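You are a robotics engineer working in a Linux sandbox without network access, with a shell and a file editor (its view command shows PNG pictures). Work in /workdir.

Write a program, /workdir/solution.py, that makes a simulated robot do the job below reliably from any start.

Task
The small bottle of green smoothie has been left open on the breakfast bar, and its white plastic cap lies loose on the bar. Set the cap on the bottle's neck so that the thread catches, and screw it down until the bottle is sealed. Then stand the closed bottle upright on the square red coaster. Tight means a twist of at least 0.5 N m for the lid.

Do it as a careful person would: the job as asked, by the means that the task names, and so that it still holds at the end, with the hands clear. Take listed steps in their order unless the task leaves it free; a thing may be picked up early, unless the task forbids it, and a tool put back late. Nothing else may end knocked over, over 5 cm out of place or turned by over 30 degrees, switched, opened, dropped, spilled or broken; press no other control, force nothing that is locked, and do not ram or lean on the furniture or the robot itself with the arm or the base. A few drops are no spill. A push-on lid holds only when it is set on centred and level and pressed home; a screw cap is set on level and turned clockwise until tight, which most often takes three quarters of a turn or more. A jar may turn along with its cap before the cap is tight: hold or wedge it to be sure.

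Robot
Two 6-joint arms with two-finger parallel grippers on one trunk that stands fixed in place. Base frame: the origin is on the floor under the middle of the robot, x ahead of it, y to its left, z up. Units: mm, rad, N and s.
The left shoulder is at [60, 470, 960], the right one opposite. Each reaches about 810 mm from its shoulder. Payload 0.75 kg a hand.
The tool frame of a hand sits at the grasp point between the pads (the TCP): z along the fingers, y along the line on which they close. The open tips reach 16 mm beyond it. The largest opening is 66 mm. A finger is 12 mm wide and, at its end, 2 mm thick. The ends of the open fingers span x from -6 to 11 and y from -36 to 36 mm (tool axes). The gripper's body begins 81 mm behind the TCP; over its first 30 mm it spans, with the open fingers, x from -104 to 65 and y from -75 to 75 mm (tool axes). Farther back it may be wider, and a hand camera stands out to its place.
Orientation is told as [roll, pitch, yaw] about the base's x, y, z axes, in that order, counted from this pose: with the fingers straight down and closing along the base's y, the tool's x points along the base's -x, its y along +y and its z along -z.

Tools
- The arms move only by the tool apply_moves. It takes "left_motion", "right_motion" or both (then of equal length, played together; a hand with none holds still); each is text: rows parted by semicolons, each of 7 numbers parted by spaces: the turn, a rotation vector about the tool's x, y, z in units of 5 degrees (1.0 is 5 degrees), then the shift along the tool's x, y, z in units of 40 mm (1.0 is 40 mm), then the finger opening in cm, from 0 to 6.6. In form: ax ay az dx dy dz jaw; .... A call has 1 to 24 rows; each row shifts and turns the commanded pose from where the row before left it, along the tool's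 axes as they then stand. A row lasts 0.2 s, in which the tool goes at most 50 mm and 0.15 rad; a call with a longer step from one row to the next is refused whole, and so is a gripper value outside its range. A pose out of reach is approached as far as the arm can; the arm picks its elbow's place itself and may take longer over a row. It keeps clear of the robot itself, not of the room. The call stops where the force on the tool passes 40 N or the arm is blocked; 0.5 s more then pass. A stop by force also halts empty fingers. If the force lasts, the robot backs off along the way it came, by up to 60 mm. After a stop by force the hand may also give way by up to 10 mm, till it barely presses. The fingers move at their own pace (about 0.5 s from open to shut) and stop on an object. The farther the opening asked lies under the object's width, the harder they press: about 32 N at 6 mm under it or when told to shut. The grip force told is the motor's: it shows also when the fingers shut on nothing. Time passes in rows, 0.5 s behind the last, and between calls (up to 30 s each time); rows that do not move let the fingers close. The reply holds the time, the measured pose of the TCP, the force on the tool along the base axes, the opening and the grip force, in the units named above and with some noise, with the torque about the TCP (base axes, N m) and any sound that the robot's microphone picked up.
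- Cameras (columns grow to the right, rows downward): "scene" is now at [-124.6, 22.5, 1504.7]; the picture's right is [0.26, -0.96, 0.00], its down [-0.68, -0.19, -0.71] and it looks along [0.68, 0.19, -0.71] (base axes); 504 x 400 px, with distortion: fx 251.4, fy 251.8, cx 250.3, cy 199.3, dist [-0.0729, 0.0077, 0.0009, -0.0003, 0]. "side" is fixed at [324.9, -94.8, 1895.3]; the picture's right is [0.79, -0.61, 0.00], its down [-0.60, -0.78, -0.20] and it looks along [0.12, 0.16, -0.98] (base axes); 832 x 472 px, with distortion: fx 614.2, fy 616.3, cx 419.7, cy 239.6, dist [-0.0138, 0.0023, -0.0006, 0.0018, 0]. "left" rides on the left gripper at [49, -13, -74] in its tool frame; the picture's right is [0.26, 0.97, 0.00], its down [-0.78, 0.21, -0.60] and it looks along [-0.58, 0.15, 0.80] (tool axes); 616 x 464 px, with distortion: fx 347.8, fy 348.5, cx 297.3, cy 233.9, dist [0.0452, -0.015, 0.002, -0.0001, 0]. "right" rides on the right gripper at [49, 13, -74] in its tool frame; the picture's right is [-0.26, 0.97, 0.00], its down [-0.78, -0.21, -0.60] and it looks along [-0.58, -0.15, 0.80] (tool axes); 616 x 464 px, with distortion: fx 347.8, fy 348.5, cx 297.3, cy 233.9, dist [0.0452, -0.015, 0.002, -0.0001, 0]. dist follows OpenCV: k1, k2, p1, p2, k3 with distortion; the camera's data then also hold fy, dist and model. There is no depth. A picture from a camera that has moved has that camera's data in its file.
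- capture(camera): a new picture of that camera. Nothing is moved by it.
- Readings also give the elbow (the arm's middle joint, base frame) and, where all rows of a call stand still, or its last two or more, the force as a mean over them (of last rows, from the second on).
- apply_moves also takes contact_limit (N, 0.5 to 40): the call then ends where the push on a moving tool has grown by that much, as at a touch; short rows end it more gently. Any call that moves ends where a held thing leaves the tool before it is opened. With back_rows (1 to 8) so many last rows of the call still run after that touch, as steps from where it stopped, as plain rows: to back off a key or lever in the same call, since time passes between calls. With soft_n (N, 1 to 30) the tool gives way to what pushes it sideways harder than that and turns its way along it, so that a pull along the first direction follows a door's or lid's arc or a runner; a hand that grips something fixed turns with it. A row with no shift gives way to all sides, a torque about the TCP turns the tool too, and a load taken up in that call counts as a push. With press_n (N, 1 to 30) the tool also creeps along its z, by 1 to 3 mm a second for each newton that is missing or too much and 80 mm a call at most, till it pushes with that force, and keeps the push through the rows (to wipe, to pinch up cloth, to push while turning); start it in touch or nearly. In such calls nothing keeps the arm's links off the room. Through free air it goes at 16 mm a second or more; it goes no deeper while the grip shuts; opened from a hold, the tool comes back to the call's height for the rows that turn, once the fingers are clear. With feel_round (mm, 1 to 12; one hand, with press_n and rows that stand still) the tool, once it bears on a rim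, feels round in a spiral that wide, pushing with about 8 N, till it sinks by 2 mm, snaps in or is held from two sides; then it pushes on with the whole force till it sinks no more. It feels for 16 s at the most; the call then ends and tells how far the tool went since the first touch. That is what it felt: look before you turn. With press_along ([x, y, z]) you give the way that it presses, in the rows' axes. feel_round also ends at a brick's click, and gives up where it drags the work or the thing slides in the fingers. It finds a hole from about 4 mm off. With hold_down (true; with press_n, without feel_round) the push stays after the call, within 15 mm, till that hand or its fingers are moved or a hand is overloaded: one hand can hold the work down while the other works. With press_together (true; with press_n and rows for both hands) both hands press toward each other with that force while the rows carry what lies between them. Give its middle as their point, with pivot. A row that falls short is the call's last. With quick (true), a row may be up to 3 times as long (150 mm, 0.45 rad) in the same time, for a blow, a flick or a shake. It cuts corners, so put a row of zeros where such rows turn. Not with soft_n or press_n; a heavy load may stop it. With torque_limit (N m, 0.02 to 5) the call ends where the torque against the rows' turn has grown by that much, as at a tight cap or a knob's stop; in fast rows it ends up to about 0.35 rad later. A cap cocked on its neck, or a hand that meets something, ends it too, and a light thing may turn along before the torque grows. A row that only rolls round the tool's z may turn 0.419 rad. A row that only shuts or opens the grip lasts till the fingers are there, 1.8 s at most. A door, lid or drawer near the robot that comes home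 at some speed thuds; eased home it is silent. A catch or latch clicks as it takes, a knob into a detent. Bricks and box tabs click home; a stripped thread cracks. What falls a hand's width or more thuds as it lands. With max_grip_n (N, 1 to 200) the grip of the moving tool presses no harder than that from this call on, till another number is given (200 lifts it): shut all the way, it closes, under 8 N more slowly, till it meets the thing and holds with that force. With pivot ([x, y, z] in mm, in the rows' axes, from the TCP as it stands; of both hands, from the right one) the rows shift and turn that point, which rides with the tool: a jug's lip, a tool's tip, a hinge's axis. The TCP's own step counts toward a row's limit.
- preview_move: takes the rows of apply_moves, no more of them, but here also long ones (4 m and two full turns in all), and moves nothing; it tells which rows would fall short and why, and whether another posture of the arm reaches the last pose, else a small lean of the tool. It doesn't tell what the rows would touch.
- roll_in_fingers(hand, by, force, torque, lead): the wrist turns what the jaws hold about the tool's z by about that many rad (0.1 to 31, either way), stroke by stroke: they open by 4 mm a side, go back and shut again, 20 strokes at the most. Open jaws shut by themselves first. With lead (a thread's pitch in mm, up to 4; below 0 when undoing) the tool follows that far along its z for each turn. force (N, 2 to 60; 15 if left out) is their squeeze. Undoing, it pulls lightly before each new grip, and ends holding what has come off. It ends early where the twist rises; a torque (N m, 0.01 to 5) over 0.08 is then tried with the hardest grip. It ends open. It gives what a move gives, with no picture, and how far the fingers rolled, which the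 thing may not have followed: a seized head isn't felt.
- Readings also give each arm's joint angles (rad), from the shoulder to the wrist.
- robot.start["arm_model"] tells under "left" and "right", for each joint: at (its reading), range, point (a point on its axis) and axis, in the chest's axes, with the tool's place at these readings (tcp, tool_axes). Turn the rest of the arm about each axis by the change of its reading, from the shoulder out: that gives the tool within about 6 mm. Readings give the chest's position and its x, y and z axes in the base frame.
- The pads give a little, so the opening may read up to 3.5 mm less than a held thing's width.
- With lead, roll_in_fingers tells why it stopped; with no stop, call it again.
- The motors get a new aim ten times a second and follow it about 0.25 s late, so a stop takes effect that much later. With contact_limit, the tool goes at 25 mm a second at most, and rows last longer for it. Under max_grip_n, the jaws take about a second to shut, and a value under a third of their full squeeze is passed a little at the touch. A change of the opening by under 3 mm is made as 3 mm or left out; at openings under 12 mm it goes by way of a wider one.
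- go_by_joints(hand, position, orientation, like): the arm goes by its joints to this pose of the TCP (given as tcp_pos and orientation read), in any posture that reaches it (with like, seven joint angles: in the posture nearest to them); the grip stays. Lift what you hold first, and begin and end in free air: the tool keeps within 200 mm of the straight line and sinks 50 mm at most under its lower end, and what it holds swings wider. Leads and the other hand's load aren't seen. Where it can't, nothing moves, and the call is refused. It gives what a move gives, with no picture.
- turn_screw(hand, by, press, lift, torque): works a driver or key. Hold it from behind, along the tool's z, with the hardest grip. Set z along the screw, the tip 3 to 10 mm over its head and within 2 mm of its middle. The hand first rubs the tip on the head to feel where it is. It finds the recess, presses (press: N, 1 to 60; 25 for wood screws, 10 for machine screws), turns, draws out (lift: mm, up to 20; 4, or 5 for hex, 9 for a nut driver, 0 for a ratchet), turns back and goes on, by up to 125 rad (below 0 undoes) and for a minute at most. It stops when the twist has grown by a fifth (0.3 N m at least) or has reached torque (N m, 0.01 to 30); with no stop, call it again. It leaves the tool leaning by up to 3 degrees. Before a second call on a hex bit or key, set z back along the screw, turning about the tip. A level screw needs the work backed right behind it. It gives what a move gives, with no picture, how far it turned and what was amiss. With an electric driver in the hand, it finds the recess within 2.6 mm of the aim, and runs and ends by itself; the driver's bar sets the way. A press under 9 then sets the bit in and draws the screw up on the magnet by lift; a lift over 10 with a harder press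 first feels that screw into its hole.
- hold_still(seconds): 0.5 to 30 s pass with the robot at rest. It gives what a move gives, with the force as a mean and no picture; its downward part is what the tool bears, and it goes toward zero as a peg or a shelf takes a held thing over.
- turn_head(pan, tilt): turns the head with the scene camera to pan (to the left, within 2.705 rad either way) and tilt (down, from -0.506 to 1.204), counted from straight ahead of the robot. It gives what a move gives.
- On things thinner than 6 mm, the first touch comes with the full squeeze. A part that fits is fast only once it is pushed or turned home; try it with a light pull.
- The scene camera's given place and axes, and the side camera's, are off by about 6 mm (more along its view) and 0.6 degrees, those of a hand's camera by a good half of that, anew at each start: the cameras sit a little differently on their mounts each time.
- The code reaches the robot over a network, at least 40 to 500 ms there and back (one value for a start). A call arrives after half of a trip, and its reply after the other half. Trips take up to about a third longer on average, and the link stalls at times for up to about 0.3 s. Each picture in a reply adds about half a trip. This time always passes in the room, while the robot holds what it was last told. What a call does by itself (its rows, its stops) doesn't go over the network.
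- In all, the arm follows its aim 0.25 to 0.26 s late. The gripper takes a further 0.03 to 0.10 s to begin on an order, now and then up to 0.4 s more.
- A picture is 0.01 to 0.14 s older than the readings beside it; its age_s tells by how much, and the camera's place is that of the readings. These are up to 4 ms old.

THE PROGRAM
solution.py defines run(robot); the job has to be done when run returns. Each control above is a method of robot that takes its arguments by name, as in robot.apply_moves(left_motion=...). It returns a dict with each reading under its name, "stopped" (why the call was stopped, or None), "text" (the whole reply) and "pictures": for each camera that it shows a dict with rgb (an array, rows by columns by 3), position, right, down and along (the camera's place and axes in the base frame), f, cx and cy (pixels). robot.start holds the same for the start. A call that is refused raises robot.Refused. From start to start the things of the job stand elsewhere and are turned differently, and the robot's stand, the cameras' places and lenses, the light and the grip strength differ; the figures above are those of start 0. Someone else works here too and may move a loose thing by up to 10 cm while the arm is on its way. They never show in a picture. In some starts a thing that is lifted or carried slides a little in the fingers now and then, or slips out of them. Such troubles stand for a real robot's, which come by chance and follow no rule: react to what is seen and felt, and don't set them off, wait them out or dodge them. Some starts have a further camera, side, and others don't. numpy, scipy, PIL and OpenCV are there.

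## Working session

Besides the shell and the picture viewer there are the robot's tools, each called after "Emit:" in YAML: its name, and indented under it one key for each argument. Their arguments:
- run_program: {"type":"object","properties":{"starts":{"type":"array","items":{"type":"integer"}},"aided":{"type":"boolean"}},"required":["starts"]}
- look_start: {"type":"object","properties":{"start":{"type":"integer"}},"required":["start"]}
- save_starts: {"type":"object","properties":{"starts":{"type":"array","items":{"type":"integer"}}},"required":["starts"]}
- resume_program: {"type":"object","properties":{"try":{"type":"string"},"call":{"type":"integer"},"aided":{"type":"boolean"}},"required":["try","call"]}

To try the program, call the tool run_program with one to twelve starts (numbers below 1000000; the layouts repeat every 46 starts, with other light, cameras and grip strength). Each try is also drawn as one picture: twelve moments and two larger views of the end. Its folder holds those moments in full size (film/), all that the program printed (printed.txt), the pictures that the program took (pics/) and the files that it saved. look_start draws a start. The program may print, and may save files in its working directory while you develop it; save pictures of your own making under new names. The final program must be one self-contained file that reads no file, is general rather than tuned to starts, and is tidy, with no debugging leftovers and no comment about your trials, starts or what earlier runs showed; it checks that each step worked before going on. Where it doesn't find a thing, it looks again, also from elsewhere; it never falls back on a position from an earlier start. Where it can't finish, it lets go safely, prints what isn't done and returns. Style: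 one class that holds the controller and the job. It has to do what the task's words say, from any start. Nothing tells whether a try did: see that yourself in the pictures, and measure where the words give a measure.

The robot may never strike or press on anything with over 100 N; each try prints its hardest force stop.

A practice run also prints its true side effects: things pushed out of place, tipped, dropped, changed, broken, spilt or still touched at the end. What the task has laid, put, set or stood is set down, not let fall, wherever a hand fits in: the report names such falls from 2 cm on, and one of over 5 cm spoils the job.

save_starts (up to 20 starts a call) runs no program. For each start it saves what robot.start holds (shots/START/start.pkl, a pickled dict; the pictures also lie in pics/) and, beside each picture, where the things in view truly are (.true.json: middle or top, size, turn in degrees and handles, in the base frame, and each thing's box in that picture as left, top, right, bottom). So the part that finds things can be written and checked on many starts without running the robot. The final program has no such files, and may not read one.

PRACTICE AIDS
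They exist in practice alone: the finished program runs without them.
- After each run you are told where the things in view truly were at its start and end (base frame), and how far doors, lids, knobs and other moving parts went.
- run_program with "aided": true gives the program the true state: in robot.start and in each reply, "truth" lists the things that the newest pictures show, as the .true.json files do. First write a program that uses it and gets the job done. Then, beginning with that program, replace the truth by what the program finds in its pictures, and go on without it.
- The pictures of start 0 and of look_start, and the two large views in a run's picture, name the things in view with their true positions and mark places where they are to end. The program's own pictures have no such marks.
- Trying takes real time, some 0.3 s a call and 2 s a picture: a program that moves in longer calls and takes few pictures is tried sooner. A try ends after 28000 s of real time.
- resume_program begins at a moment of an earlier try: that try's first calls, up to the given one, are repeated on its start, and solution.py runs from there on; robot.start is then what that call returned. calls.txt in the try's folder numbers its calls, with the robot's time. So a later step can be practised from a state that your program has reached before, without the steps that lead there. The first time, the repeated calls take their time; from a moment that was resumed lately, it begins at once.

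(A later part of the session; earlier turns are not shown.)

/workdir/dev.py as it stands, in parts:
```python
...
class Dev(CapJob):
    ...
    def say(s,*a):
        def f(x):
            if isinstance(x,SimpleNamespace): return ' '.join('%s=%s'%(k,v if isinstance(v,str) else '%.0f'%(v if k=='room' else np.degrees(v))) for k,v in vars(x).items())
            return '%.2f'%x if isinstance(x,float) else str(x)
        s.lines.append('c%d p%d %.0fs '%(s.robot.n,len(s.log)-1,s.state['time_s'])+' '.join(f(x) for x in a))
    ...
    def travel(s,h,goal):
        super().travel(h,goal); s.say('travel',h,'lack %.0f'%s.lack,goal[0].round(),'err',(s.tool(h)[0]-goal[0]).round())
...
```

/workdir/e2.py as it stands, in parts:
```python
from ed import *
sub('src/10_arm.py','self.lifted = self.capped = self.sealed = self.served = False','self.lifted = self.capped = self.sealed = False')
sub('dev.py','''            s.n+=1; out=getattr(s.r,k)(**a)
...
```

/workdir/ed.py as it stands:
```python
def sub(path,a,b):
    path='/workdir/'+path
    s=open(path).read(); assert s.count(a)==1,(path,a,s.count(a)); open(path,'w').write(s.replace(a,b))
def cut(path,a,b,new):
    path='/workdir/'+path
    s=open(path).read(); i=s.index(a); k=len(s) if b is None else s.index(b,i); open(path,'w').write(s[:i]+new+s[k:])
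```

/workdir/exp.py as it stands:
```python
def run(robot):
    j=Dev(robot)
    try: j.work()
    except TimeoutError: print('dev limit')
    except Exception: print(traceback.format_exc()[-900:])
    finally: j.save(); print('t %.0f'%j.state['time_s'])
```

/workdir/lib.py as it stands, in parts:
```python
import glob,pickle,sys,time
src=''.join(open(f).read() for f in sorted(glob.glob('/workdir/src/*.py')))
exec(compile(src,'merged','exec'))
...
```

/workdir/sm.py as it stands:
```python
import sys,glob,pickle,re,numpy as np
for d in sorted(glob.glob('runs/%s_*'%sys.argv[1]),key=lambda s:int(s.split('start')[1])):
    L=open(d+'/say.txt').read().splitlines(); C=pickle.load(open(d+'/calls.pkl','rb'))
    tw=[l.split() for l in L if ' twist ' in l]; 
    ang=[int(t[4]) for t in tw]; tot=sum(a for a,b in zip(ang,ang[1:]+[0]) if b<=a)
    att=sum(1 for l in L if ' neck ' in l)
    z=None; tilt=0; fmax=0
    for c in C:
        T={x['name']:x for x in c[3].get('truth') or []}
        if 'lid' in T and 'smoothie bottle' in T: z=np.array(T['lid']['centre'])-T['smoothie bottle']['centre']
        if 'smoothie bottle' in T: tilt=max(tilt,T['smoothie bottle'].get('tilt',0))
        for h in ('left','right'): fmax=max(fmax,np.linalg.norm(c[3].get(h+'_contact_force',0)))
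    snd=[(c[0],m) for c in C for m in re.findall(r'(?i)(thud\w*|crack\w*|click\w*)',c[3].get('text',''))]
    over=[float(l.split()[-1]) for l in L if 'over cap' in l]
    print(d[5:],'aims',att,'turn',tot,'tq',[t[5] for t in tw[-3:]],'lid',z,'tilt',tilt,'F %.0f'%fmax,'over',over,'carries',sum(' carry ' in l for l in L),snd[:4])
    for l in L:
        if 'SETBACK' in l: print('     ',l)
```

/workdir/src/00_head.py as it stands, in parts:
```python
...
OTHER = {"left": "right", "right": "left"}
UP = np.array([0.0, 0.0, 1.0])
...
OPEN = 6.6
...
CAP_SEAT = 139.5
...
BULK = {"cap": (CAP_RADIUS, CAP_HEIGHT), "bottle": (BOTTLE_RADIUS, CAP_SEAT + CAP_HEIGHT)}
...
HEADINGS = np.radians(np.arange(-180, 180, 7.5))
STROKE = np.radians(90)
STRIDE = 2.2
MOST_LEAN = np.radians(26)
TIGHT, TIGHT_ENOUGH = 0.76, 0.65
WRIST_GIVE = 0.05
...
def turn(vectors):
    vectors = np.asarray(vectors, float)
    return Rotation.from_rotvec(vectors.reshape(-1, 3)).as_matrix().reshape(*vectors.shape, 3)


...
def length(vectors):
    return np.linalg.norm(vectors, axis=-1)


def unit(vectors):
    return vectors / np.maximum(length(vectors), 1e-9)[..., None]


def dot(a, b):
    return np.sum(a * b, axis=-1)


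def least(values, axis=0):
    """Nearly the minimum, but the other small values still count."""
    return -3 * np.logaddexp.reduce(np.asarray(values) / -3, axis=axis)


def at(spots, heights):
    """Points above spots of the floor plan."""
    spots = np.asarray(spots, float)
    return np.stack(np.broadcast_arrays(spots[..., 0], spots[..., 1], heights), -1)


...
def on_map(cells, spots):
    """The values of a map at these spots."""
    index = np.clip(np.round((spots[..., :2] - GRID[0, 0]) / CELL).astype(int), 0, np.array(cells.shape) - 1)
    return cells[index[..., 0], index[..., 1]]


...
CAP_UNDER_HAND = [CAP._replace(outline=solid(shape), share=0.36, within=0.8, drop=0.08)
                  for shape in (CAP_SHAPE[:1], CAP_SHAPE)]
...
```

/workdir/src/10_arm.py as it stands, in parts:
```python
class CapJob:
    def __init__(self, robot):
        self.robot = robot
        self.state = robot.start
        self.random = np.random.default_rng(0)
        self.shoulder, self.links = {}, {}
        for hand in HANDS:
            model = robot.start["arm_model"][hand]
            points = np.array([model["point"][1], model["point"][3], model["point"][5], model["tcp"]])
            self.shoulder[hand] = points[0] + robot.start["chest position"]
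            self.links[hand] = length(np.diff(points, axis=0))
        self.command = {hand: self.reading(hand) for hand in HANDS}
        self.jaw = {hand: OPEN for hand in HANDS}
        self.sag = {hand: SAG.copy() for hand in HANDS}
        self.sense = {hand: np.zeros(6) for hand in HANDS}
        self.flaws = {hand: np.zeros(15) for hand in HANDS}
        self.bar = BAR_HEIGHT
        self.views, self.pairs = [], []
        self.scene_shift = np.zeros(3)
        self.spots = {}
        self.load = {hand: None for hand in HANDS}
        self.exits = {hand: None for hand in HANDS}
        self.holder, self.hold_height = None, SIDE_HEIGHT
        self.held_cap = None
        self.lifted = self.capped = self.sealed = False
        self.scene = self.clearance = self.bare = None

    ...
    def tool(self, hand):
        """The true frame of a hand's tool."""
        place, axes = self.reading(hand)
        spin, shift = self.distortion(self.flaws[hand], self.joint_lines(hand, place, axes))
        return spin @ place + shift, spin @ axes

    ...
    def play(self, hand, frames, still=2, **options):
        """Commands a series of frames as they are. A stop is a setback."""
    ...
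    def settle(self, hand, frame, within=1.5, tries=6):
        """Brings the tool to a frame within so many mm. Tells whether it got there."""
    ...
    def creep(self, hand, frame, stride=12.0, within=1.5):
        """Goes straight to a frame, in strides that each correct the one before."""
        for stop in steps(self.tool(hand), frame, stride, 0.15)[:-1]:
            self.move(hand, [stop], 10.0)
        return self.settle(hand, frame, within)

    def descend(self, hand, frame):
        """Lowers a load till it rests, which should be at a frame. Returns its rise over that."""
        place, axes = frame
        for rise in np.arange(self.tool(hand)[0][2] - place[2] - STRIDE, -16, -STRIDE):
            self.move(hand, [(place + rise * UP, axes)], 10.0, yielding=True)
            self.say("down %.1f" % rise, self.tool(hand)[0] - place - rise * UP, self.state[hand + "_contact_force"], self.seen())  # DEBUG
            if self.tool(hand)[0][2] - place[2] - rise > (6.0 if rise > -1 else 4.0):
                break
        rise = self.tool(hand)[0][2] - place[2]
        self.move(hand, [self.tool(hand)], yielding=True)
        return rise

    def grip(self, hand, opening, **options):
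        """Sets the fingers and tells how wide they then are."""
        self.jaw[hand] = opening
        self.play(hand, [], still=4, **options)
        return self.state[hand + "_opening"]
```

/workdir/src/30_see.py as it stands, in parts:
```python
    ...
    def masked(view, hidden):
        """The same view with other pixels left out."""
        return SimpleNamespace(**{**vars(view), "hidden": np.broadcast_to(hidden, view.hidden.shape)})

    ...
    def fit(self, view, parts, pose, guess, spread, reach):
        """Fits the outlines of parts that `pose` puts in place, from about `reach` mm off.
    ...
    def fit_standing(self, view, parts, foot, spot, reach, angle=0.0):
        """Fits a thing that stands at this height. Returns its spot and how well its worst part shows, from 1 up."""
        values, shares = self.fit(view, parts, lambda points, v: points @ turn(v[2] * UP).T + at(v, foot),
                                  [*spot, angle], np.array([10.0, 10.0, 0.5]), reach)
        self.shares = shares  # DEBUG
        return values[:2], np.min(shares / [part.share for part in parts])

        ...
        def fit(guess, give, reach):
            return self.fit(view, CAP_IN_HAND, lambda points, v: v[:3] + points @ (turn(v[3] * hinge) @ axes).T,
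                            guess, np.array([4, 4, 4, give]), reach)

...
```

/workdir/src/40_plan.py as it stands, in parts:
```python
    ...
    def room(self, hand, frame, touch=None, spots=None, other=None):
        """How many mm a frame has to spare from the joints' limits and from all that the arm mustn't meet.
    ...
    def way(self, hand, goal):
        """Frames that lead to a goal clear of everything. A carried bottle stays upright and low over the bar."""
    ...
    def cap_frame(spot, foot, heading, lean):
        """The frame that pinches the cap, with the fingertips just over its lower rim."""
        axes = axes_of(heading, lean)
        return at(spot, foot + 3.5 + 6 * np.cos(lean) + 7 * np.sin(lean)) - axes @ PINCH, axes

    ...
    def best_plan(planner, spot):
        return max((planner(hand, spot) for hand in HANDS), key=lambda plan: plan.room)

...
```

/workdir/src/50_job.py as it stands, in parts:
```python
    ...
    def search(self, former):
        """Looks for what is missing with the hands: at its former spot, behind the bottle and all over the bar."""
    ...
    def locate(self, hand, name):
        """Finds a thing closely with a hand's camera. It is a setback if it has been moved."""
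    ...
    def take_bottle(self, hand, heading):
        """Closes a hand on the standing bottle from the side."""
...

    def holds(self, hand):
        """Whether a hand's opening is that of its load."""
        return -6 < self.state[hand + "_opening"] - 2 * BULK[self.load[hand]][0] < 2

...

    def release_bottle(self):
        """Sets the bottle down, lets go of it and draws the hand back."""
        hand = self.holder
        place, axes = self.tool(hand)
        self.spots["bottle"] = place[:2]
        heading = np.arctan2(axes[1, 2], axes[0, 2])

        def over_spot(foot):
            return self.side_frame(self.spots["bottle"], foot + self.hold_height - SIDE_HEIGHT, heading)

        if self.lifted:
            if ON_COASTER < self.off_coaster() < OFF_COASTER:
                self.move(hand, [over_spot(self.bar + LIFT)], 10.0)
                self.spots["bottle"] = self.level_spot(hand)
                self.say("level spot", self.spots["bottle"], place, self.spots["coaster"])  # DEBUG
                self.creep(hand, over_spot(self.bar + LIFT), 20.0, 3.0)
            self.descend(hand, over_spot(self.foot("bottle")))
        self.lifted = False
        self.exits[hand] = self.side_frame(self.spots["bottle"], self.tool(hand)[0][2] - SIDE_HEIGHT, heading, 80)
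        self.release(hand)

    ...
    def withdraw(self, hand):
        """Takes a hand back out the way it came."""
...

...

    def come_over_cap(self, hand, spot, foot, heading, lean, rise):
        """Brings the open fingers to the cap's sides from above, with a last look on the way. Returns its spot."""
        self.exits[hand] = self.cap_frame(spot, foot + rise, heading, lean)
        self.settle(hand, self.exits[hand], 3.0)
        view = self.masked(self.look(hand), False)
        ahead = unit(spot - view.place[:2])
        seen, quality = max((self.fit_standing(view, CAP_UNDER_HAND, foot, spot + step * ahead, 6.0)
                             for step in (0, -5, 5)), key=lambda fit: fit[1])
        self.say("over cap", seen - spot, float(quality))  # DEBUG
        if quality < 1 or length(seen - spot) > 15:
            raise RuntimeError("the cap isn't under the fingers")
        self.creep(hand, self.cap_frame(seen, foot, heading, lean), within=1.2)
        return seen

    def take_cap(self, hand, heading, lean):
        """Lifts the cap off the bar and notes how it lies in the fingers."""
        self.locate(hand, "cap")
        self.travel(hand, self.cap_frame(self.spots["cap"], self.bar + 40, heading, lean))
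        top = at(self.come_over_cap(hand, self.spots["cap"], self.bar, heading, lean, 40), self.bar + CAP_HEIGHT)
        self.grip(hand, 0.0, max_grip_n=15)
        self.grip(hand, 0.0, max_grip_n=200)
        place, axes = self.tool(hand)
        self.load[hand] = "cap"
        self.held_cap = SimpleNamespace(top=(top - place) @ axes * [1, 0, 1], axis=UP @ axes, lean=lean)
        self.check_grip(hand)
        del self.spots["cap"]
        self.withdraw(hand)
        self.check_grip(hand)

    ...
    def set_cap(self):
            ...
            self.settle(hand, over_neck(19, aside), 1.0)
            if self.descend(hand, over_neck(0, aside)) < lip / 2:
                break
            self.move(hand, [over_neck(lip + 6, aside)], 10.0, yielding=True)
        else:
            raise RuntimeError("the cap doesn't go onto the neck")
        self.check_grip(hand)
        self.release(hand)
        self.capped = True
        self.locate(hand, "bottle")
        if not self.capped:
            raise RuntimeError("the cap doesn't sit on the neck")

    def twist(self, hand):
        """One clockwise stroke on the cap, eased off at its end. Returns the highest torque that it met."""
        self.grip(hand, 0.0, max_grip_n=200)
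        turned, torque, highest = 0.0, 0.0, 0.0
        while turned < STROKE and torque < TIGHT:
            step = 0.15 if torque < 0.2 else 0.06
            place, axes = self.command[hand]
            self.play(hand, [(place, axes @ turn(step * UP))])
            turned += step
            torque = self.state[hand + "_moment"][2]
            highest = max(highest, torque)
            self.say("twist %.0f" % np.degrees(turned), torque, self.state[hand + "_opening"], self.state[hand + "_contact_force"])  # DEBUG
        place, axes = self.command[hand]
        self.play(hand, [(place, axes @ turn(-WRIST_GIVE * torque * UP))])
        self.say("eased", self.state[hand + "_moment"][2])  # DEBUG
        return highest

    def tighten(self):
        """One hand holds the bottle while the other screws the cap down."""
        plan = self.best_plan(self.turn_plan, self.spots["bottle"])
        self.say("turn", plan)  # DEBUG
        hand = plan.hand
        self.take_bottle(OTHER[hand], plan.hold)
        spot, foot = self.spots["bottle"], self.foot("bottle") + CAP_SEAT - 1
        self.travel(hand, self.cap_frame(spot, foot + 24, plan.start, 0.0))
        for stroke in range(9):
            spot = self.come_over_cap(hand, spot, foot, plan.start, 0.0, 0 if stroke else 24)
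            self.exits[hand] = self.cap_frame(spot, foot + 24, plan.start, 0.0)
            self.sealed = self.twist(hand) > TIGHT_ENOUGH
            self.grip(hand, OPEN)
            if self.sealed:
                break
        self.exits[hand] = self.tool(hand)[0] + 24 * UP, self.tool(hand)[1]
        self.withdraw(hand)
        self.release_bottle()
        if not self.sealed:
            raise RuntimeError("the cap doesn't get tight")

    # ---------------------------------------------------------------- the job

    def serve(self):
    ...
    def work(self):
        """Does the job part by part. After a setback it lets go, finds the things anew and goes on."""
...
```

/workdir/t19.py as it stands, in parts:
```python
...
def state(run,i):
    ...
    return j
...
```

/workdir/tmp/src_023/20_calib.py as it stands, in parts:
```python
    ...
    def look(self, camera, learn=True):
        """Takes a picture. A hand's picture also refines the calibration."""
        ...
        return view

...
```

```bash
cd /workdir && cp -r src tmp/src_024 && cat > tmp/ch1.py <<'EOF'
import sys; sys.path.insert(0,'/workdir')
from ed import *
sub('src/10_arm.py','''            if self.tool(hand)[0][2] - place[2] - rise > (6.0 if rise > -1 else 4.0):
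''','''            if not self.holds(hand) or self.tool(hand)[0][2] - place[2] - rise > (6.0 if rise > -1 else 4.0):
''')
sub('src/10_arm.py','''        self.held_cap = None
''','''        self.held_cap, self.turned = None, 0.0
''')
sub('src/00_head.py','''STROKE = np.radians(90)
''','''STROKE, LEAST_TURN = np.radians([90, 150])
''')
cut('src/50_job.py','    def come_over_cap(','    def take_cap(','''    def come_over_cap(self, hand, spot, foot, heading, lean, rise):
        """Brings the open fingers to the cap's sides from above, with a last look on the way. Returns its spot.

        A loose cap has to show; one on a bottle that is held can't have gone anywhere.
        """
        self.exits[hand] = self.cap_frame(spot, foot + rise, heading, lean)
        self.settle(hand, self.exits[hand], 3.0)
        view = self.masked(self.look(hand), False)
        ahead = unit(spot - view.place[:2])
        seen, quality = max((self.fit_standing(view, CAP_UNDER_HAND, foot, spot + step * ahead, 6.0)
                             for step in (0, -5, 5)), key=lambda fit: fit[1])
        self.say("over cap", seen - spot, float(quality))  # DEBUG
        if quality > 1 and length(seen - spot) < 15:
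            spot = seen
        elif self.holder is None:
            raise RuntimeError("the cap isn't under the fingers")
        self.creep(hand, self.cap_frame(spot, foot, heading, lean), within=1.2)
        return spot

''')
cut('src/50_job.py','    def twist(','    # ---------------------------------------------------------------- the job','''    def twist(self, hand):
        """One clockwise stroke on the cap, eased off at its end. Tells whether the cap is tight.

        A cap that sticks much too soon may be cocked. It is turned back, so that it can drop into the thread.
        """
        self.load[hand] = "cap"
        self.grip(hand, 0.0, max_grip_n=200)
        gripped, self.load[hand] = self.holds(hand), None
        if not gripped:
            raise RuntimeError("the cap isn't between the fingers")
        turned, torque, highest = 0.0, 0.0, 0.0
        while turned < STROKE and torque < TIGHT:
            step = 0.15 if torque < 0.2 else 0.06
            self.roll(hand, step)
            turned += step
            torque = self.state[hand + "_moment"][2]
            highest = max(highest, torque)
            self.say("twist %.0f" % np.degrees(turned), torque, self.state[hand + "_opening"], self.state[hand + "_contact_force"])  # DEBUG
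        self.turned += turned
        stuck = highest > TIGHT_ENOUGH and self.turned < LEAST_TURN
        self.roll(hand, -turned if stuck else -WRIST_GIVE * torque)
        self.say("eased", self.state[hand + "_moment"][2], stuck)  # DEBUG
        return highest > TIGHT_ENOUGH and not stuck

    def tighten(self):
        """One hand holds the bottle while the other screws the cap down."""
        plan = self.best_plan(self.turn_plan, self.spots["bottle"])
        self.say("turn", plan)  # DEBUG
        hand = plan.hand
        self.take_bottle(OTHER[hand], plan.hold)
        if not self.capped:
            raise RuntimeError("the cap doesn't sit on the neck")
        spot, foot = self.spots["bottle"], self.foot("bottle") + CAP_SEAT - 1
        self.travel(hand, self.cap_frame(spot, foot + 24, plan.start, 0.0))
        for stroke in range(12):
            spot = self.come_over_cap(hand, spot, foot, plan.start, 0.0, 0 if stroke else 24)
            self.exits[hand] = self.cap_frame(spot, foot + 24, plan.start, 0.0)
            self.sealed = self.twist(hand)
            self.grip(hand, OPEN)
            if self.sealed:
                break
        self.exits[hand] = self.tool(hand)[0] + 24 * UP, self.tool(hand)[1]
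        self.withdraw(hand)
        self.release_bottle()
        if not self.sealed:
            raise RuntimeError("the cap doesn't get tight")

''')
sub('src/10_arm.py','''    def grip(self, hand, opening, **options):''','''    def roll(self, hand, angle):
        """Turns a hand about its fingers, clockwise as seen from the wrist."""
        place, axes = self.command[hand]
        self.play(hand, [(place, axes @ turn(angle * UP))])

    def grip(self, hand, opening, **options):''')
EOF
python3 tmp/ch1.py; grep -h " twist " runs/02[234]_*/say.txt | awk '{print $7}' | sort -n | uniq -c | awk '{printf "%s:%s ",$2,$1}'; echo; grep -h " grip " runs/02[234]_*/say.txt | awk '$6==0 {print int($7)}' | sort -n | uniq -c
```

```text
38.50:23 38.70:11 38.80:11 38.90:22 39.00:22 39.10:135 39.20:155 39.30:77 39.40:318 39.50:160 39.60:104 39.70:56 39.80:22 
      3 0
      1 15
      7 38
    156 39
      6 40
      1 51
     27 52
     76 53
      9 54
```

```bash
cd /workdir && cat > tmp/ch2.py <<'EOF'
import sys; sys.path.insert(0,'/workdir')
from ed import *
sub('src/50_job.py','''        self.load[hand] = "cap"
        self.grip(hand, 0.0, max_grip_n=200)
        gripped, self.load[hand] = self.holds(hand), None
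        if not gripped:
            raise RuntimeError("the cap isn't between the fingers")
''','''        self.grip(hand, 0.0, max_grip_n=200)
        self.check_grip(hand, "cap")
''')
cut('src/50_job.py','    def holds(self, hand):','    def release_bottle(','''    def holds(self, hand, name=None):
        """Whether a hand's opening is that of a thing, by default of its load."""
        return -6 < self.state[hand + "_opening"] - 2 * BULK[name or self.load[hand]][0] < 2

    def check_grip(self, hand, name=None):
        if not self.holds(hand, name):
            raise RuntimeError(f"the {name or self.load[hand]} isn't between the fingers")

''')
sub('src/50_job.py','''        self.capped = True
        self.locate(hand, "bottle")
''','''        self.capped, self.turned = True, 0.0
        self.locate(hand, "bottle")
''')
EOF
python3 tmp/ch2.py; cat exp.py; cat > mkfinal.py <<'EOF'
import glob,re
s=''.join(open(f).read() for f in sorted(glob.glob('/workdir/src/*.py')))
s='\n'.join(l for l in s.split('\n') if '# DEBUG' not in l)
s=re.sub(r'\n\n\n+(    (?:# -|def |@))',r'\n\n\1',s)
s=re.sub(r'([^\n])\n(    # -----)',r'\1\n\n\2',s)
s=s.rstrip('\n')+'\n\n\ndef run(robot):\n    CapJob(robot).work()\n'
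open('/workdir/tmp/final.py','w').write(s)
for i,l in enumerate(s.split('\n'),1):
    if len(l)>120: print('long',i,len(l),l)
    if re.search(r'DEBUG|self\.say|dbg|overflow|self\.shares|self\.tried|self\.lack|self\.heights',l): print('left',i,l)
print(len(s.split('\n')),'lines')
EOF
python3 mkfinal.py; python3 -m pyflakes tmp/final.py 2>&1 | head
```

```text
def run(robot):
    j=Dev(robot)
    try: j.work()
    except TimeoutError: print('dev limit')
    except Exception: print(traceback.format_exc()[-900:])
    finally: j.save(); print('t %.0f'%j.state['time_s'])
long 586 121             return np.where(weak, 99, dot(moved[first] * (1 - mix) + moved[second] * mix - spots, normals) - found)[used]
long 638 121         fits = [self.fit(view, parts, lambda points, v: points + at(v, foot), spot + step * ahead, np.full(2, 10.0), 3.0)
long 968 121         spots = spots[(reaches.min(axis=0) < (485 if self.turn_plan in planners else 620)) & (reaches.max(axis=0) < 750)]
long 1218 127         rooms = least([*(self.room(hand, frame, "cap") for frame in frames), on_map(self.bare, spots) - 40, 0 * headings + 15])
1399 lines
python3.13: No module named pyflakes
```

```bash
cd /workdir && cat > tmp/ch3.py <<'EOF'
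import sys; sys.path.insert(0,'/workdir')
from ed import *
sub('src/30_see.py','''            return np.where(weak, 99, dot(moved[first] * (1 - mix) + moved[second] * mix - spots, normals) - found)[used]
''','''            outward = dot(moved[first] * (1 - mix) + moved[second] * mix - spots, normals)
            return np.where(weak, 99, outward - found)[used]
''')
sub('src/30_see.py','''        fits = [self.fit(view, parts, lambda points, v: points + at(v, foot), spot + step * ahead, np.full(2, 10.0), 3.0)
                for step in np.arange(-6, 7, 2)]
''','''        fits = [self.fit(view, parts, lambda points, v: points + at(v, foot), start, np.full(2, 10.0), 3.0)
                for start in spot + np.arange(-6, 7, 2)[:, None] * ahead]
''')
sub('src/40_plan.py','''        spots = spots[(reaches.min(axis=0) < (485 if self.turn_plan in planners else 620)) & (reaches.max(axis=0) < 750)]
''','''        near = 485 if self.turn_plan in planners else 620
        spots = spots[(reaches.min(axis=0) < near) & (reaches.max(axis=0) < 750)]
''')
sub('src/50_job.py','''        rooms = least([*(self.room(hand, frame, "cap") for frame in frames), on_map(self.bare, spots) - 40, 0 * headings + 15])
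''','''        rooms = [self.room(hand, frame, "cap") for frame in frames]
        rooms = least(np.broadcast_arrays(*rooms, on_map(self.bare, spots) - 40, 15))
''')
EOF
python3 tmp/ch3.py; python3 mkfinal.py; ls runs | sed 's/_start/ /' | awk '{a[$1]=a[$1]" "$2} END{for(k in a) print k":"a[k]}' | sort | tail -12; ./dv.sh
```

```text
1402 lines
013: 0 11 12 21 23 3 6 7
014: 0
015: 0
016: 0
017: 0
018: 1 2 3 4 5 6
019: 2
020: 1 3 4 6 7 8
021: 6 7
022: 1 10 11 12 13 14 15 16 23 3 8 9
023: 17 18 19 20 21 22 24 25 26 27 28 29
024: 25 54 55 57 59 60 63 64 67 68
```

Emit:
run_program:
  starts: [92,93,94,95,96,97,98,99,102,104,116,117]
  aided: true

```text
start 92: the program ran to its end; ended at 547 s after 350 calls; force stops 0; side effects: none; picture: runs/025_start92/film.png
truly, at the start (base frame, mm): smoothie bottle middle [438.0, -52.0, 989.0], turned -144.0 degrees; coaster middle [653.0, 87.0, 918.0], turned -14.0 degrees; spray bottle trigger middle [452.0, -382.0, 1140.0], turned to -0.0 degrees (shut 0.0, open 20.0); lid middle [480.0, 110.0, 922.0], turned 180.0 degrees; print button middle [505.0, -177.0, 951.0], slid to -0.0 (shut 0.0, open 2.0); spray bottle middle [420.0, -400.0, 1050.0], turned -150.0 degrees; date labeler middle [540.0, -203.0, 940.0], turned 180.0 degrees; disposer button middle [560.0, -340.0, 928.0], slid to -0.0 (shut 0.0, open 5.0)
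truly, at the end (base frame, mm): smoothie bottle middle [652.0, 88.0, 995.0], turned -144.0 degrees; coaster middle [653.0, 87.0, 918.0], turned -14.0 degrees; spray bottle trigger middle [452.0, -382.0, 1140.0], turned to -0.0 degrees (shut 0.0, open 20.0); spray bottle middle [420.0, -400.0, 1050.0], turned -150.0 degrees; dish brush middle [480.0, -650.0, 935.0], turned -100.0 degrees
truly, parts that move: spray bottle trigger turns from 0 (shut) to 20 (open) degrees: -0 at the start, -0 to -0 on the way, -0 at the end; print button slides from 0 (shut) to 2 (open) mm: -0 at the start, -0 to -0 on the way, -0 at the end; disposer button slides from 0 (shut) to 5 (open) mm: -0 at the start, -0 to -0 on the way, -0 at the end; filter faucet lever turns from 0 (shut) to 50 (open) degrees: -0 at the start, -0 to -0 on the way, -0 at the end; kitchen scale tare button slides from 0 (shut) to 2 (open) mm: -0 at the start, -0 to -0 on the way, -0 at the end
Setback: the bottle slides in the fingers.
The bottle is sealed and stands on the coaster.
t 547

start 93: the program ran to its end; ended at 510 s after 326 calls; force stops 0; side effects: none; picture: runs/025_start93/film.png
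truly, at the start (base frame, mm): smoothie bottle middle [533.0, 102.0, 989.0], turned 106.0 degrees; coaster middle [564.0, 6.0, 918.0], turned 88.0 degrees; spray bottle trigger middle [402.0, -332.0, 1140.0], turned to -0.0 degrees (shut 0.0, open 20.0); spray bottle middle [370.0, -350.0, 1050.0], turned -150.0 degrees; lid middle [430.0, 160.0, 922.0], turned -180.0 degrees; dish brush middle [430.0, -600.0, 935.0], turned -100.0 degrees; disposer button middle [510.0, -290.0, 928.0], slid to -0.0 (shut 0.0, open 5.0); date labeler middle [490.0, -153.0, 940.0], turned -180.0 degrees; print button middle [455.0, -127.0, 951.0], slid to -0.0 (shut 0.0, open 2.0); filter faucet lever middle [645.0, -290.0, 955.0], turned to -0.0 degrees (shut 0.0, open 50.0)
truly, at the end (base frame, mm): smoothie bottle middle [566.0, 7.0, 995.0], turned 106.0 degrees; coaster middle [564.0, 6.0, 918.0], turned 88.0 degrees; spray bottle trigger middle [402.0, -332.0, 1140.0], turned to -0.0 degrees (shut 0.0, open 20.0); spray bottle middle [370.0, -350.0, 1050.0], turned -150.0 degrees; dish brush middle [430.0, -600.0, 935.0], turned -100.0 degrees; disposer button middle [510.0, -290.0, 928.0], slid to -0.0 (shut 0.0, open 5.0)
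truly, parts that move: spray bottle trigger turns from 0 (shut) to 20 (open) degrees: -0 at the start, -0 to -0 on the way, -0 at the end; disposer button slides from 0 (shut) to 5 (open) mm: -0 at the start, -0 to -0 on the way, -0 at the end; print button slides from 0 (shut) to 2 (open) mm: -0 at the start, -0 to -0 on the way, -0 at the end; filter faucet lever turns from 0 (shut) to 50 (open) degrees: -0 at the start, -0 to -0 on the way, -0 at the end; kitchen scale tare button slides from 0 (shut) to 2 (open) mm: -0 at the start, -0 to -0 on the way, -0 at the end
The bottle is sealed and stands on the coaster.
t 510

start 94: the program ran to its end; ended at 697 s after 456 calls; force stops 0; side effects: none; picture: runs/025_start94/film.png
truly, at the start (base frame, mm): smoothie bottle middle [529.0, -86.0, 989.0], turned -158.0 degrees; coaster middle [596.0, 26.0, 918.0], turned -116.0 degrees; lid middle [430.0, 60.0, 922.0], turned 180.0 degrees; print button middle [455.0, -227.0, 951.0], slid to -0.0 (shut 0.0, open 2.0); spray bottle trigger middle [402.0, -432.0, 1140.0], turned to -0.0 degrees (shut 0.0, open 20.0); date labeler middle [490.0, -253.0, 940.0], turned 180.0 degrees; spray bottle middle [370.0, -450.0, 1050.0], turned -150.0 degrees; disposer button middle [510.0, -390.0, 928.0], slid to -0.0 (shut 0.0, open 5.0)
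truly, at the end (base frame, mm): smoothie bottle middle [596.0, 28.0, 995.0], turned -146.0 degrees; coaster middle [596.0, 26.0, 918.0], turned -116.0 degrees; spray bottle trigger middle [402.0, -432.0, 1140.0], turned to -0.0 degrees (shut 0.0, open 20.0); spray bottle middle [370.0, -450.0, 1050.0], turned -150.0 degrees; dish brush middle [430.0, -700.0, 935.0], turned -100.0 degrees; disposer button middle [510.0, -390.0, 928.0], slid to -0.0 (shut 0.0, open 5.0); date labeler middle [490.0, -253.0, 940.0], turned 180.0 degrees; print button middle [455.0, -227.0, 951.0], slid to -0.0 (shut 0.0, open 2.0)
truly, parts that move: print button slides from 0 (shut) to 2 (open) mm: -0 at the start, -0 to -0 on the way, -0 at the end; spray bottle trigger turns from 0 (shut) to 20 (open) degrees: -0 at the start, -0 to -0 on the way, -0 at the end; disposer button slides from 0 (shut) to 5 (open) mm: -0 at the start, -0 to -0 on the way, -0 at the end; filter faucet lever turns from 0 (shut) to 50 (open) degrees: -0 at the start, -0 to -0 on the way, -0 at the end; kitchen scale tare button slides from 0 (shut) to 2 (open) mm: -0 at the start, -0 to -0 on the way, -0 at the end
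Setback: the bottle slides in the fingers.
Setback: the bottle slides in the fingers.
Setback: the bottle slides in the fingers.
Setback: the bottle slides in the fingers.
The bottle is sealed and stands on the coaster.
t 696

start 95: the program ran to its end; ended at 659 s after 405 calls; force stops 0; side effects: none; picture: runs/025_start95/film.png
truly, at the start (base frame, mm): smoothie bottle middle [555.0, -140.0, 989.0], turned 25.0 degrees; coaster middle [666.0, -84.0, 918.0], turned 147.0 degrees; print button middle [455.0, -327.0, 951.0], slid to -0.0 (shut 0.0, open 2.0); lid middle [430.0, -40.0, 922.0], turned 180.0 degrees; date labeler middle [490.0, -353.0, 940.0], turned 180.0 degrees; spray bottle trigger middle [402.0, -532.0, 1140.0], turned to -0.0 degrees (shut 0.0, open 20.0); spray bottle middle [370.0, -550.0, 1050.0], turned -150.0 degrees; disposer button middle [510.0, -490.0, 928.0], slid to -0.0 (shut 0.0, open 5.0)
truly, at the end (base frame, mm): smoothie bottle middle [660.0, -89.0, 995.0], turned 62.0 degrees; coaster middle [666.0, -85.0, 918.0], turned 147.0 degrees; spray bottle trigger middle [402.0, -532.0, 1140.0], turned to -0.0 degrees (shut 0.0, open 20.0); spray bottle middle [370.0, -550.0, 1050.0], turned -150.0 degrees; disposer button middle [510.0, -490.0, 928.0], slid to -0.0 (shut 0.0, open 5.0); print button middle [455.0, -327.0, 951.0], slid to -0.0 (shut 0.0, open 2.0); date labeler middle [490.0, -353.0, 940.0], turned 180.0 degrees; dish brush middle [430.0, -800.0, 935.0], turned -100.0 degrees
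truly, parts that move: print button slides from 0 (shut) to 2 (open) mm: -0 at the start, -0 to -0 on the way, -0 at the end; spray bottle trigger turns from 0 (shut) to 20 (open) degrees: -0 at the start, -0 to -0 on the way, -0 at the end; disposer button slides from 0 (shut) to 5 (open) mm: -0 at the start, -0 to -0 on the way, -0 at the end; filter faucet lever turns from 0 (shut) to 50 (open) degrees: -0 at the start, -0 to -0 on the way, -0 at the end; kitchen scale tare button slides from 0 (shut) to 2 (open) mm: -0 at the start, -0 to -0 on the way, -0 at the end
Setback: the bottle slides in the fingers.
Setback: the bottle slides in the fingers.
Setback: the bottle slides in the fingers.
The bottle is sealed and stands on the coaster.
t 659

start 96: the program ran to its end; ended at 560 s after 330 calls; force stops 0; side effects: none; picture: runs/025_start96/film.png
truly, at the start (base frame, mm): smoothie bottle middle [464.0, -26.0, 989.0], turned -39.0 degrees; coaster middle [671.0, 109.0, 918.0], turned 112.0 degrees; lid middle [480.0, 110.0, 922.0], turned 180.0 degrees; print button middle [505.0, -177.0, 951.0], slid to -0.0 (shut 0.0, open 2.0); spray bottle trigger middle [452.0, -382.0, 1140.0], turned to -0.0 degrees (shut 0.0, open 20.0); spray bottle middle [420.0, -400.0, 1050.0], turned -150.0 degrees; date labeler middle [540.0, -203.0, 940.0], turned 180.0 degrees
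truly, at the end (base frame, mm): smoothie bottle middle [672.0, 110.0, 995.0], turned -40.0 degrees; coaster middle [671.0, 109.0, 918.0], turned 112.0 degrees; spray bottle trigger middle [452.0, -382.0, 1140.0], turned to -0.0 degrees (shut 0.0, open 20.0); spray bottle middle [420.0, -400.0, 1050.0], turned -150.0 degrees; dish brush middle [480.0, -650.0, 935.0], turned -100.0 degrees
truly, parts that move: print button slides from 0 (shut) to 2 (open) mm: -0 at the start, -0 to -0 on the way, -0 at the end; spray bottle trigger turns from 0 (shut) to 20 (open) degrees: -0 at the start, -0 to -0 on the way, -0 at the end; disposer button slides from 0 (shut) to 5 (open) mm: -0 at the start, -0 to -0 on the way, -0 at the end; filter faucet lever turns from 0 (shut) to 50 (open) degrees: -0 at the start, -0 to -0 on the way, -0 at the end; kitchen scale tare button slides from 0 (shut) to 2 (open) mm: -0 at the start, -0 to -0 on the way, -0 at the end
Setback: the bottle isn't in front of the fingers.
The bottle is sealed and stands on the coaster.
t 560

start 97: the program ran to its end; ended at 441 s after 287 calls; force stops 0; side effects: none; picture: runs/025_start97/film.png
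truly, at the start (base frame, mm): smoothie bottle middle [467.0, 99.0, 989.0], turned -20.0 degrees; coaster middle [611.0, 199.0, 918.0], turned -152.0 degrees; spray bottle trigger middle [452.0, -282.0, 1140.0], turned to -0.0 degrees (shut 0.0, open 20.0); spray bottle middle [420.0, -300.0, 1050.0], turned -150.0 degrees; dish brush middle [480.0, -550.0, 935.0], turned -100.0 degrees; lid middle [480.0, 210.0, 922.0], turned -180.0 degrees; disposer button middle [560.0, -240.0, 928.0], slid to -0.0 (shut 0.0, open 5.0); print button middle [505.0, -77.0, 951.0], slid to -0.0 (shut 0.0, open 2.0)
truly, at the end (base frame, mm): smoothie bottle middle [613.0, 199.0, 995.0], turned -20.0 degrees; coaster middle [611.0, 199.0, 918.0], turned -153.0 degrees; spray bottle middle [420.0, -300.0, 1050.0], turned -150.0 degrees; dish brush middle [480.0, -550.0, 935.0], turned -100.0 degrees; spray bottle trigger middle [452.0, -282.0, 1140.0], turned to -0.0 degrees (shut 0.0, open 20.0)
truly, parts that move: spray bottle trigger turns from 0 (shut) to 20 (open) degrees: -0 at the start, -0 to -0 on the way, -0 at the end; disposer button slides from 0 (shut) to 5 (open) mm: -0 at the start, -0 to -0 on the way, -0 at the end; print button slides from 0 (shut) to 2 (open) mm: -0 at the start, -0 to -0 on the way, -0 at the end; filter faucet lever turns from 0 (shut) to 50 (open) degrees: -0 at the start, -0 to -0 on the way, -0 at the end; kitchen scale tare button slides from 0 (shut) to 2 (open) mm: -0 at the start, -0 to -0 on the way, -0 at the end
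The bottle is sealed and stands on the coaster.
t 441

start 98: the program ran to its end; ended at 636 s after 420 calls; force stops 0; side effects: none; picture: runs/025_start98/film.png
truly, at the start (base frame, mm): smoothie bottle middle [520.0, -80.0, 989.0], turned 54.0 degrees; coaster middle [691.0, -72.0, 918.0], turned 174.0 degrees; print button middle [555.0, -227.0, 951.0], slid to -0.0 (shut 0.0, open 2.0); spray bottle trigger middle [502.0, -432.0, 1140.0], turned to -0.0 degrees (shut 0.0, open 20.0); spray bottle middle [470.0, -450.0, 1050.0], turned -150.0 degrees; lid middle [530.0, 60.0, 922.0], turned 180.0 degrees; date labeler middle [590.0, -253.0, 940.0], turned 180.0 degrees
truly, at the end (base frame, mm): smoothie bottle middle [695.0, -72.0, 995.0], turned 49.0 degrees; coaster middle [691.0, -73.0, 918.0], turned 174.0 degrees; spray bottle trigger middle [502.0, -432.0, 1140.0], turned to -0.0 degrees (shut 0.0, open 20.0); spray bottle middle [470.0, -450.0, 1050.0], turned -150.0 degrees; dish brush middle [530.0, -700.0, 935.0], turned -100.0 degrees
truly, parts that move: print button slides from 0 (shut) to 2 (open) mm: -0 at the start, -0 to -0 on the way, -0 at the end; spray bottle trigger turns from 0 (shut) to 20 (open) degrees: -0 at the start, -0 to -0 on the way, -0 at the end; disposer button slides from 0 (shut) to 5 (open) mm: -0 at the start, -0 to -0 on the way, -0 at the end; filter faucet lever turns from 0 (shut) to 50 (open) degrees: -0 at the start, -0 to -0 on the way, -0 at the end; kitchen scale tare button slides from 0 (shut) to 2 (open) mm: -0 at the start, -0 to -0 on the way, -0 at the end
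The bottle is sealed and stands on the coaster.
t 636

start 99: the program ran to its end; ended at 473 s after 310 calls; force stops 0; side effects: none; picture: runs/025_start99/film.png
truly, at the start (base frame, mm): smoothie bottle middle [384.0, 19.0, 989.0], turned -114.0 degrees; coaster middle [602.0, -3.0, 918.0], turned 111.0 degrees; spray bottle trigger middle [402.0, -332.0, 1140.0], turned to -0.0 degrees (shut 0.0, open 20.0); spray bottle middle [370.0, -350.0, 1050.0], turned -150.0 degrees; lid middle [430.0, 160.0, 922.0], turned -180.0 degrees; dish brush middle [430.0, -600.0, 935.0], turned -100.0 degrees; disposer button middle [510.0, -290.0, 928.0], slid to -0.0 (shut 0.0, open 5.0); print button middle [455.0, -127.0, 951.0], slid to -0.0 (shut 0.0, open 2.0); date labeler middle [490.0, -153.0, 940.0], turned -180.0 degrees; filter faucet lever middle [645.0, -290.0, 955.0], turned to -0.0 degrees (shut 0.0, open 50.0)
truly, at the end (base frame, mm): smoothie bottle middle [602.0, 0.0, 995.0], turned -121.0 degrees; coaster middle [602.0, -3.0, 918.0], turned 111.0 degrees; spray bottle trigger middle [402.0, -332.0, 1140.0], turned to -0.0 degrees (shut 0.0, open 20.0); spray bottle middle [370.0, -350.0, 1050.0], turned -150.0 degrees; dish brush middle [430.0, -600.0, 935.0], turned -100.0 degrees; disposer button middle [510.0, -290.0, 928.0], slid to -0.0 (shut 0.0, open 5.0)
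truly, parts that move: spray bottle trigger turns from 0 (shut) to 20 (open) degrees: -0 at the start, -0 to -0 on the way, -0 at the end; disposer button slides from 0 (shut) to 5 (open) mm: -0 at the start, -0 to -0 on the way, -0 at the end; print button slides from 0 (shut) to 2 (open) mm: -0 at the start, -0 to -0 on the way, -0 at the end; filter faucet lever turns from 0 (shut) to 50 (open) degrees: -0 at the start, -0 to -0 on the way, -0 at the end; kitchen scale tare button slides from 0 (shut) to 2 (open) mm: -0 at the start, -0 to -0 on the way, -0 at the end
The bottle is sealed and stands on the coaster.
t 473

start 102: the program ran to its end; ended at 530 s after 339 calls; force stops 0; side effects: none; picture: runs/025_start102/film.png
truly, at the start (base frame, mm): smoothie bottle middle [431.0, -86.0, 989.0], turned 131.0 degrees; coaster middle [595.0, 81.0, 918.0], turned 160.0 degrees; print button middle [455.0, -227.0, 951.0], slid to -0.0 (shut 0.0, open 2.0); spray bottle trigger middle [402.0, -432.0, 1140.0], turned to -0.0 degrees (shut 0.0, open 20.0); lid middle [430.0, 60.0, 922.0], turned 180.0 degrees; date labeler middle [490.0, -253.0, 940.0], turned 180.0 degrees; spray bottle middle [370.0, -450.0, 1050.0], turned -150.0 degrees; disposer button middle [510.0, -390.0, 928.0], slid to -0.0 (shut 0.0, open 5.0)
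truly, at the end (base frame, mm): smoothie bottle middle [596.0, 81.0, 995.0], turned 127.0 degrees; coaster middle [595.0, 81.0, 918.0], turned 160.0 degrees; spray bottle trigger middle [402.0, -432.0, 1140.0], turned to -0.0 degrees (shut 0.0, open 20.0); spray bottle middle [370.0, -450.0, 1050.0], turned -150.0 degrees; dish brush middle [430.0, -700.0, 935.0], turned -100.0 degrees; disposer button middle [510.0, -390.0, 928.0], slid to -0.0 (shut 0.0, open 5.0); date labeler middle [490.0, -253.0, 940.0], turned 180.0 degrees; print button middle [455.0, -227.0, 951.0], slid to -0.0 (shut 0.0, open 2.0)
truly, parts that move: print button slides from 0 (shut) to 2 (open) mm: -0 at the start, -0 to -0 on the way, -0 at the end; spray bottle trigger turns from 0 (shut) to 20 (open) degrees: -0 at the start, -0 to -0 on the way, -0 at the end; disposer button slides from 0 (shut) to 5 (open) mm: -0 at the start, -0 to -0 on the way, -0 at the end; filter faucet lever turns from 0 (shut) to 50 (open) degrees: -0 at the start, -0 to -0 on the way, -0 at the end; kitchen scale tare button slides from 0 (shut) to 2 (open) mm: -0 at the start, -0 to -0 on the way, -0 at the end
Setback: the bottle slides in the fingers.
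The bottle is sealed and stands on the coaster.
t 530

start 104: the program ran to its end; ended at 474 s after 313 calls; force stops 0; side effects: none; picture: runs/025_start104/film.png
truly, at the start (base frame, mm): smoothie bottle middle [543.0, 77.0, 989.0], turned 67.0 degrees; coaster middle [667.0, -37.0, 918.0], turned 97.0 degrees; spray bottle trigger middle [452.0, -332.0, 1140.0], turned to -0.0 degrees (shut 0.0, open 20.0); spray bottle middle [420.0, -350.0, 1050.0], turned -150.0 degrees; lid middle [480.0, 160.0, 922.0], turned -180.0 degrees; dish brush middle [480.0, -600.0, 935.0], turned -100.0 degrees; disposer button middle [560.0, -290.0, 928.0], slid to -0.0 (shut 0.0, open 5.0); print button middle [505.0, -127.0, 951.0], slid to -0.0 (shut 0.0, open 2.0); date labeler middle [540.0, -153.0, 940.0], turned -180.0 degrees
truly, at the end (base frame, mm): smoothie bottle middle [672.0, -35.0, 995.0], turned 47.0 degrees; coaster middle [667.0, -37.0, 918.0], turned 97.0 degrees; spray bottle trigger middle [452.0, -332.0, 1140.0], turned to -0.0 degrees (shut 0.0, open 20.0); spray bottle middle [420.0, -350.0, 1050.0], turned -150.0 degrees; dish brush middle [480.0, -600.0, 935.0], turned -100.0 degrees
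truly, parts that move: spray bottle trigger turns from 0 (shut) to 20 (open) degrees: -0 at the start, -0 to -0 on the way, -0 at the end; disposer button slides from 0 (shut) to 5 (open) mm: -0 at the start, -0 to -0 on the way, -0 at the end; print button slides from 0 (shut) to 2 (open) mm: -0 at the start, -0 to -0 on the way, -0 at the end; filter faucet lever turns from 0 (shut) to 50 (open) degrees: -0 at the start, -0 to -0 on the way, -0 at the end; kitchen scale tare button slides from 0 (shut) to 2 (open) mm: -0 at the start, -0 to -0 on the way, -0 at the end
The bottle is sealed and stands on the coaster.
t 474

start 116: the program ran to its end; ended at 492 s after 323 calls; force stops 0; side effects: none; picture: runs/025_start116/film.png
truly, at the start (base frame, mm): smoothie bottle middle [511.0, 82.0, 989.0], turned 78.0 degrees; coaster middle [526.0, 276.0, 918.0], turned -75.0 degrees; spray bottle trigger middle [402.0, -282.0, 1140.0], turned to -0.0 degrees (shut 0.0, open 20.0); spray bottle middle [370.0, -300.0, 1050.0], turned -150.0 degrees; dish brush middle [430.0, -550.0, 935.0], turned -100.0 degrees; lid middle [430.0, 210.0, 922.0], turned -180.0 degrees; disposer button middle [510.0, -240.0, 928.0], slid to -0.0 (shut 0.0, open 5.0); print button middle [455.0, -77.0, 951.0], slid to -0.0 (shut 0.0, open 2.0); date labeler middle [490.0, -103.0, 940.0], turned -180.0 degrees
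truly, at the end (base frame, mm): smoothie bottle middle [524.0, 277.0, 995.0], turned 75.0 degrees; coaster middle [526.0, 276.0, 918.0], turned -74.0 degrees; dish brush middle [430.0, -550.0, 935.0], turned -100.0 degrees; spray bottle trigger middle [402.0, -282.0, 1140.0], turned to -0.0 degrees (shut 0.0, open 20.0); spray bottle middle [370.0, -300.0, 1050.0], turned -150.0 degrees; lid middle [525.0, 277.0, 1065.0], turned 178.0 degrees
truly, parts that move: spray bottle trigger turns from 0 (shut) to 20 (open) degrees: -0 at the start, -0 to -0 on the way, -0 at the end; disposer button slides from 0 (shut) to 5 (open) mm: -0 at the start, -0 to -0 on the way, -0 at the end; print button slides from 0 (shut) to 2 (open) mm: -0 at the start, -0 to -0 on the way, -0 at the end; filter faucet lever turns from 0 (shut) to 50 (open) degrees: -0 at the start, -0 to -0 on the way, -0 at the end; kitchen scale tare button slides from 0 (shut) to 2 (open) mm: -0 at the start, -0 to -0 on the way, -0 at the end
The bottle is sealed and stands on the coaster.
t 492

start 117: the program ran to its end; ended at 488 s after 320 calls; force stops 0; side effects: none; picture: runs/025_start117/film.png
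truly, at the start (base frame, mm): smoothie bottle middle [528.0, -65.0, 989.0], turned -20.0 degrees; coaster middle [579.0, 60.0, 918.0], turned 168.0 degrees; lid middle [430.0, 110.0, 922.0], turned 180.0 degrees; print button middle [455.0, -177.0, 951.0], slid to -0.0 (shut 0.0, open 2.0); spray bottle trigger middle [402.0, -382.0, 1140.0], turned to -0.0 degrees (shut 0.0, open 20.0); date labeler middle [490.0, -203.0, 940.0], turned 180.0 degrees; spray bottle middle [370.0, -400.0, 1050.0], turned -150.0 degrees; disposer button middle [510.0, -340.0, 928.0], slid to -0.0 (shut 0.0, open 5.0)
truly, at the end (base frame, mm): smoothie bottle middle [585.0, 61.0, 995.0], turned 25.0 degrees; coaster middle [579.0, 60.0, 918.0], turned 168.0 degrees; spray bottle trigger middle [402.0, -382.0, 1140.0], turned to -0.0 degrees (shut 0.0, open 20.0); spray bottle middle [370.0, -400.0, 1050.0], turned -150.0 degrees; dish brush middle [430.0, -650.0, 935.0], turned -100.0 degrees; disposer button middle [510.0, -340.0, 928.0], slid to -0.0 (shut 0.0, open 5.0)
truly, parts that move: print button slides from 0 (shut) to 2 (open) mm: -0 at the start, -0 to -0 on the way, -0 at the end; spray bottle trigger turns from 0 (shut) to 20 (open) degrees: -0 at the start, -0 to -0 on the way, -0 at the end; disposer button slides from 0 (shut) to 5 (open) mm: -0 at the start, -0 to -0 on the way, -0 at the end; filter faucet lever turns from 0 (shut) to 50 (open) degrees: -0 at the start, -0 to -0 on the way, -0 at the end; kitchen scale tare button slides from 0 (shut) to 2 (open) mm: -0 at the start, -0 to -0 on the way, -0 at the end
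The bottle is sealed and stands on the coaster.
t 488
```

```bash
cd /workdir && python3 sm.py 025
```

```text
025_start92 aims 2 turn 264 tq ['0.54', '0.65', '0.79'] lid [ 0.  0. 70.] tilt 2 F 26 over [2.36, 1.9, 1.78, 1.83] carries 3 []
      c263 p51 428s SETBACK the bottle slides in the fingers
025_start93 aims 2 turn 297 tq ['0.44', '0.68', '0.79'] lid [ 0.  0. 70.] tilt 2 F 24 over [2.34, 2.18, 2.06, 2.08, 1.99] carries 2 []
025_start94 aims 2 turn 267 tq ['0.62', '0.70', '0.81'] lid [ 0.  0. 70.] tilt 2 F 27 over [2.71, 1.92, 1.88, 1.92] carries 6 []
      c46 p16 100s SETBACK the bottle slides in the fingers
      c302 p65 477s SETBACK the bottle slides in the fingers
      c345 p77 538s SETBACK the bottle slides in the fingers
      c379 p84 591s SETBACK the bottle slides in the fingers
025_start95 aims 2 turn 264 tq ['0.58', '0.71', '0.79'] lid [ 0.  0. 70.] tilt 3 F 28 over [2.59, 1.62, 1.83, 1.85] carries 5 []
      c50 p18 104s SETBACK the bottle slides in the fingers
      c93 p29 171s SETBACK the bottle slides in the fingers
      c320 p64 535s SETBACK the bottle slides in the fingers
025_start96 aims 3 turn 267 tq ['0.64', '0.74', '0.84'] lid [ 0.  0. 70.] tilt 2 F 26 over [2.55, 1.78, 1.83, 1.99] carries 3 []
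      c33 p13 91s SETBACK the bottle isn't in front of the fingers
025_start97 aims 2 turn 267 tq ['0.63', '0.75', '0.94'] lid [ 0.  0. 70.] tilt 1 F 26 over [1.57, 1.6, 1.76, 1.85] carries 2 []
025_start98 aims 2 turn 325 tq ['0.61', '0.72', '0.88'] lid [ 0.  0. 70.] tilt 2 F 30 over [2.43, 2.69, 2.15, 2.2, 2.01, 2.27] carries 3 []
025_start99 aims 2 turn 293 tq ['0.41', '0.73', '0.87'] lid [ 0.  0. 70.] tilt 4 F 27 over [1.9, 1.6, 1.5, 1.9, 1.85] carries 2 []
025_start102 aims 2 turn 281 tq ['0.69', '0.71', '0.55'] lid [ 0.  0. 70.] tilt 2 F 26 over [2.75, 1.9, 1.81, 1.99] carries 3 []
      c52 p19 103s SETBACK the bottle slides in the fingers
025_start104 aims 2 turn 271 tq ['0.57', '0.61', '0.79'] lid [ 0.  0. 70.] tilt 2 F 31 over [2.48, 1.94, 1.99, 1.94] carries 2 []
025_start116 aims 2 turn 362 tq ['0.56', '0.61', '0.76'] lid [ 1.  0. 70.] tilt 1 F 26 over [2.5, 1.83, 1.6, 1.62, 1.74] carries 2 []
025_start117 aims 2 turn 264 tq ['0.56', '0.73', '0.83'] lid [ 0.  0. 70.] tilt 2 F 29 over [2.38, 1.78, 0.79, 0.76] carries 2 []
```

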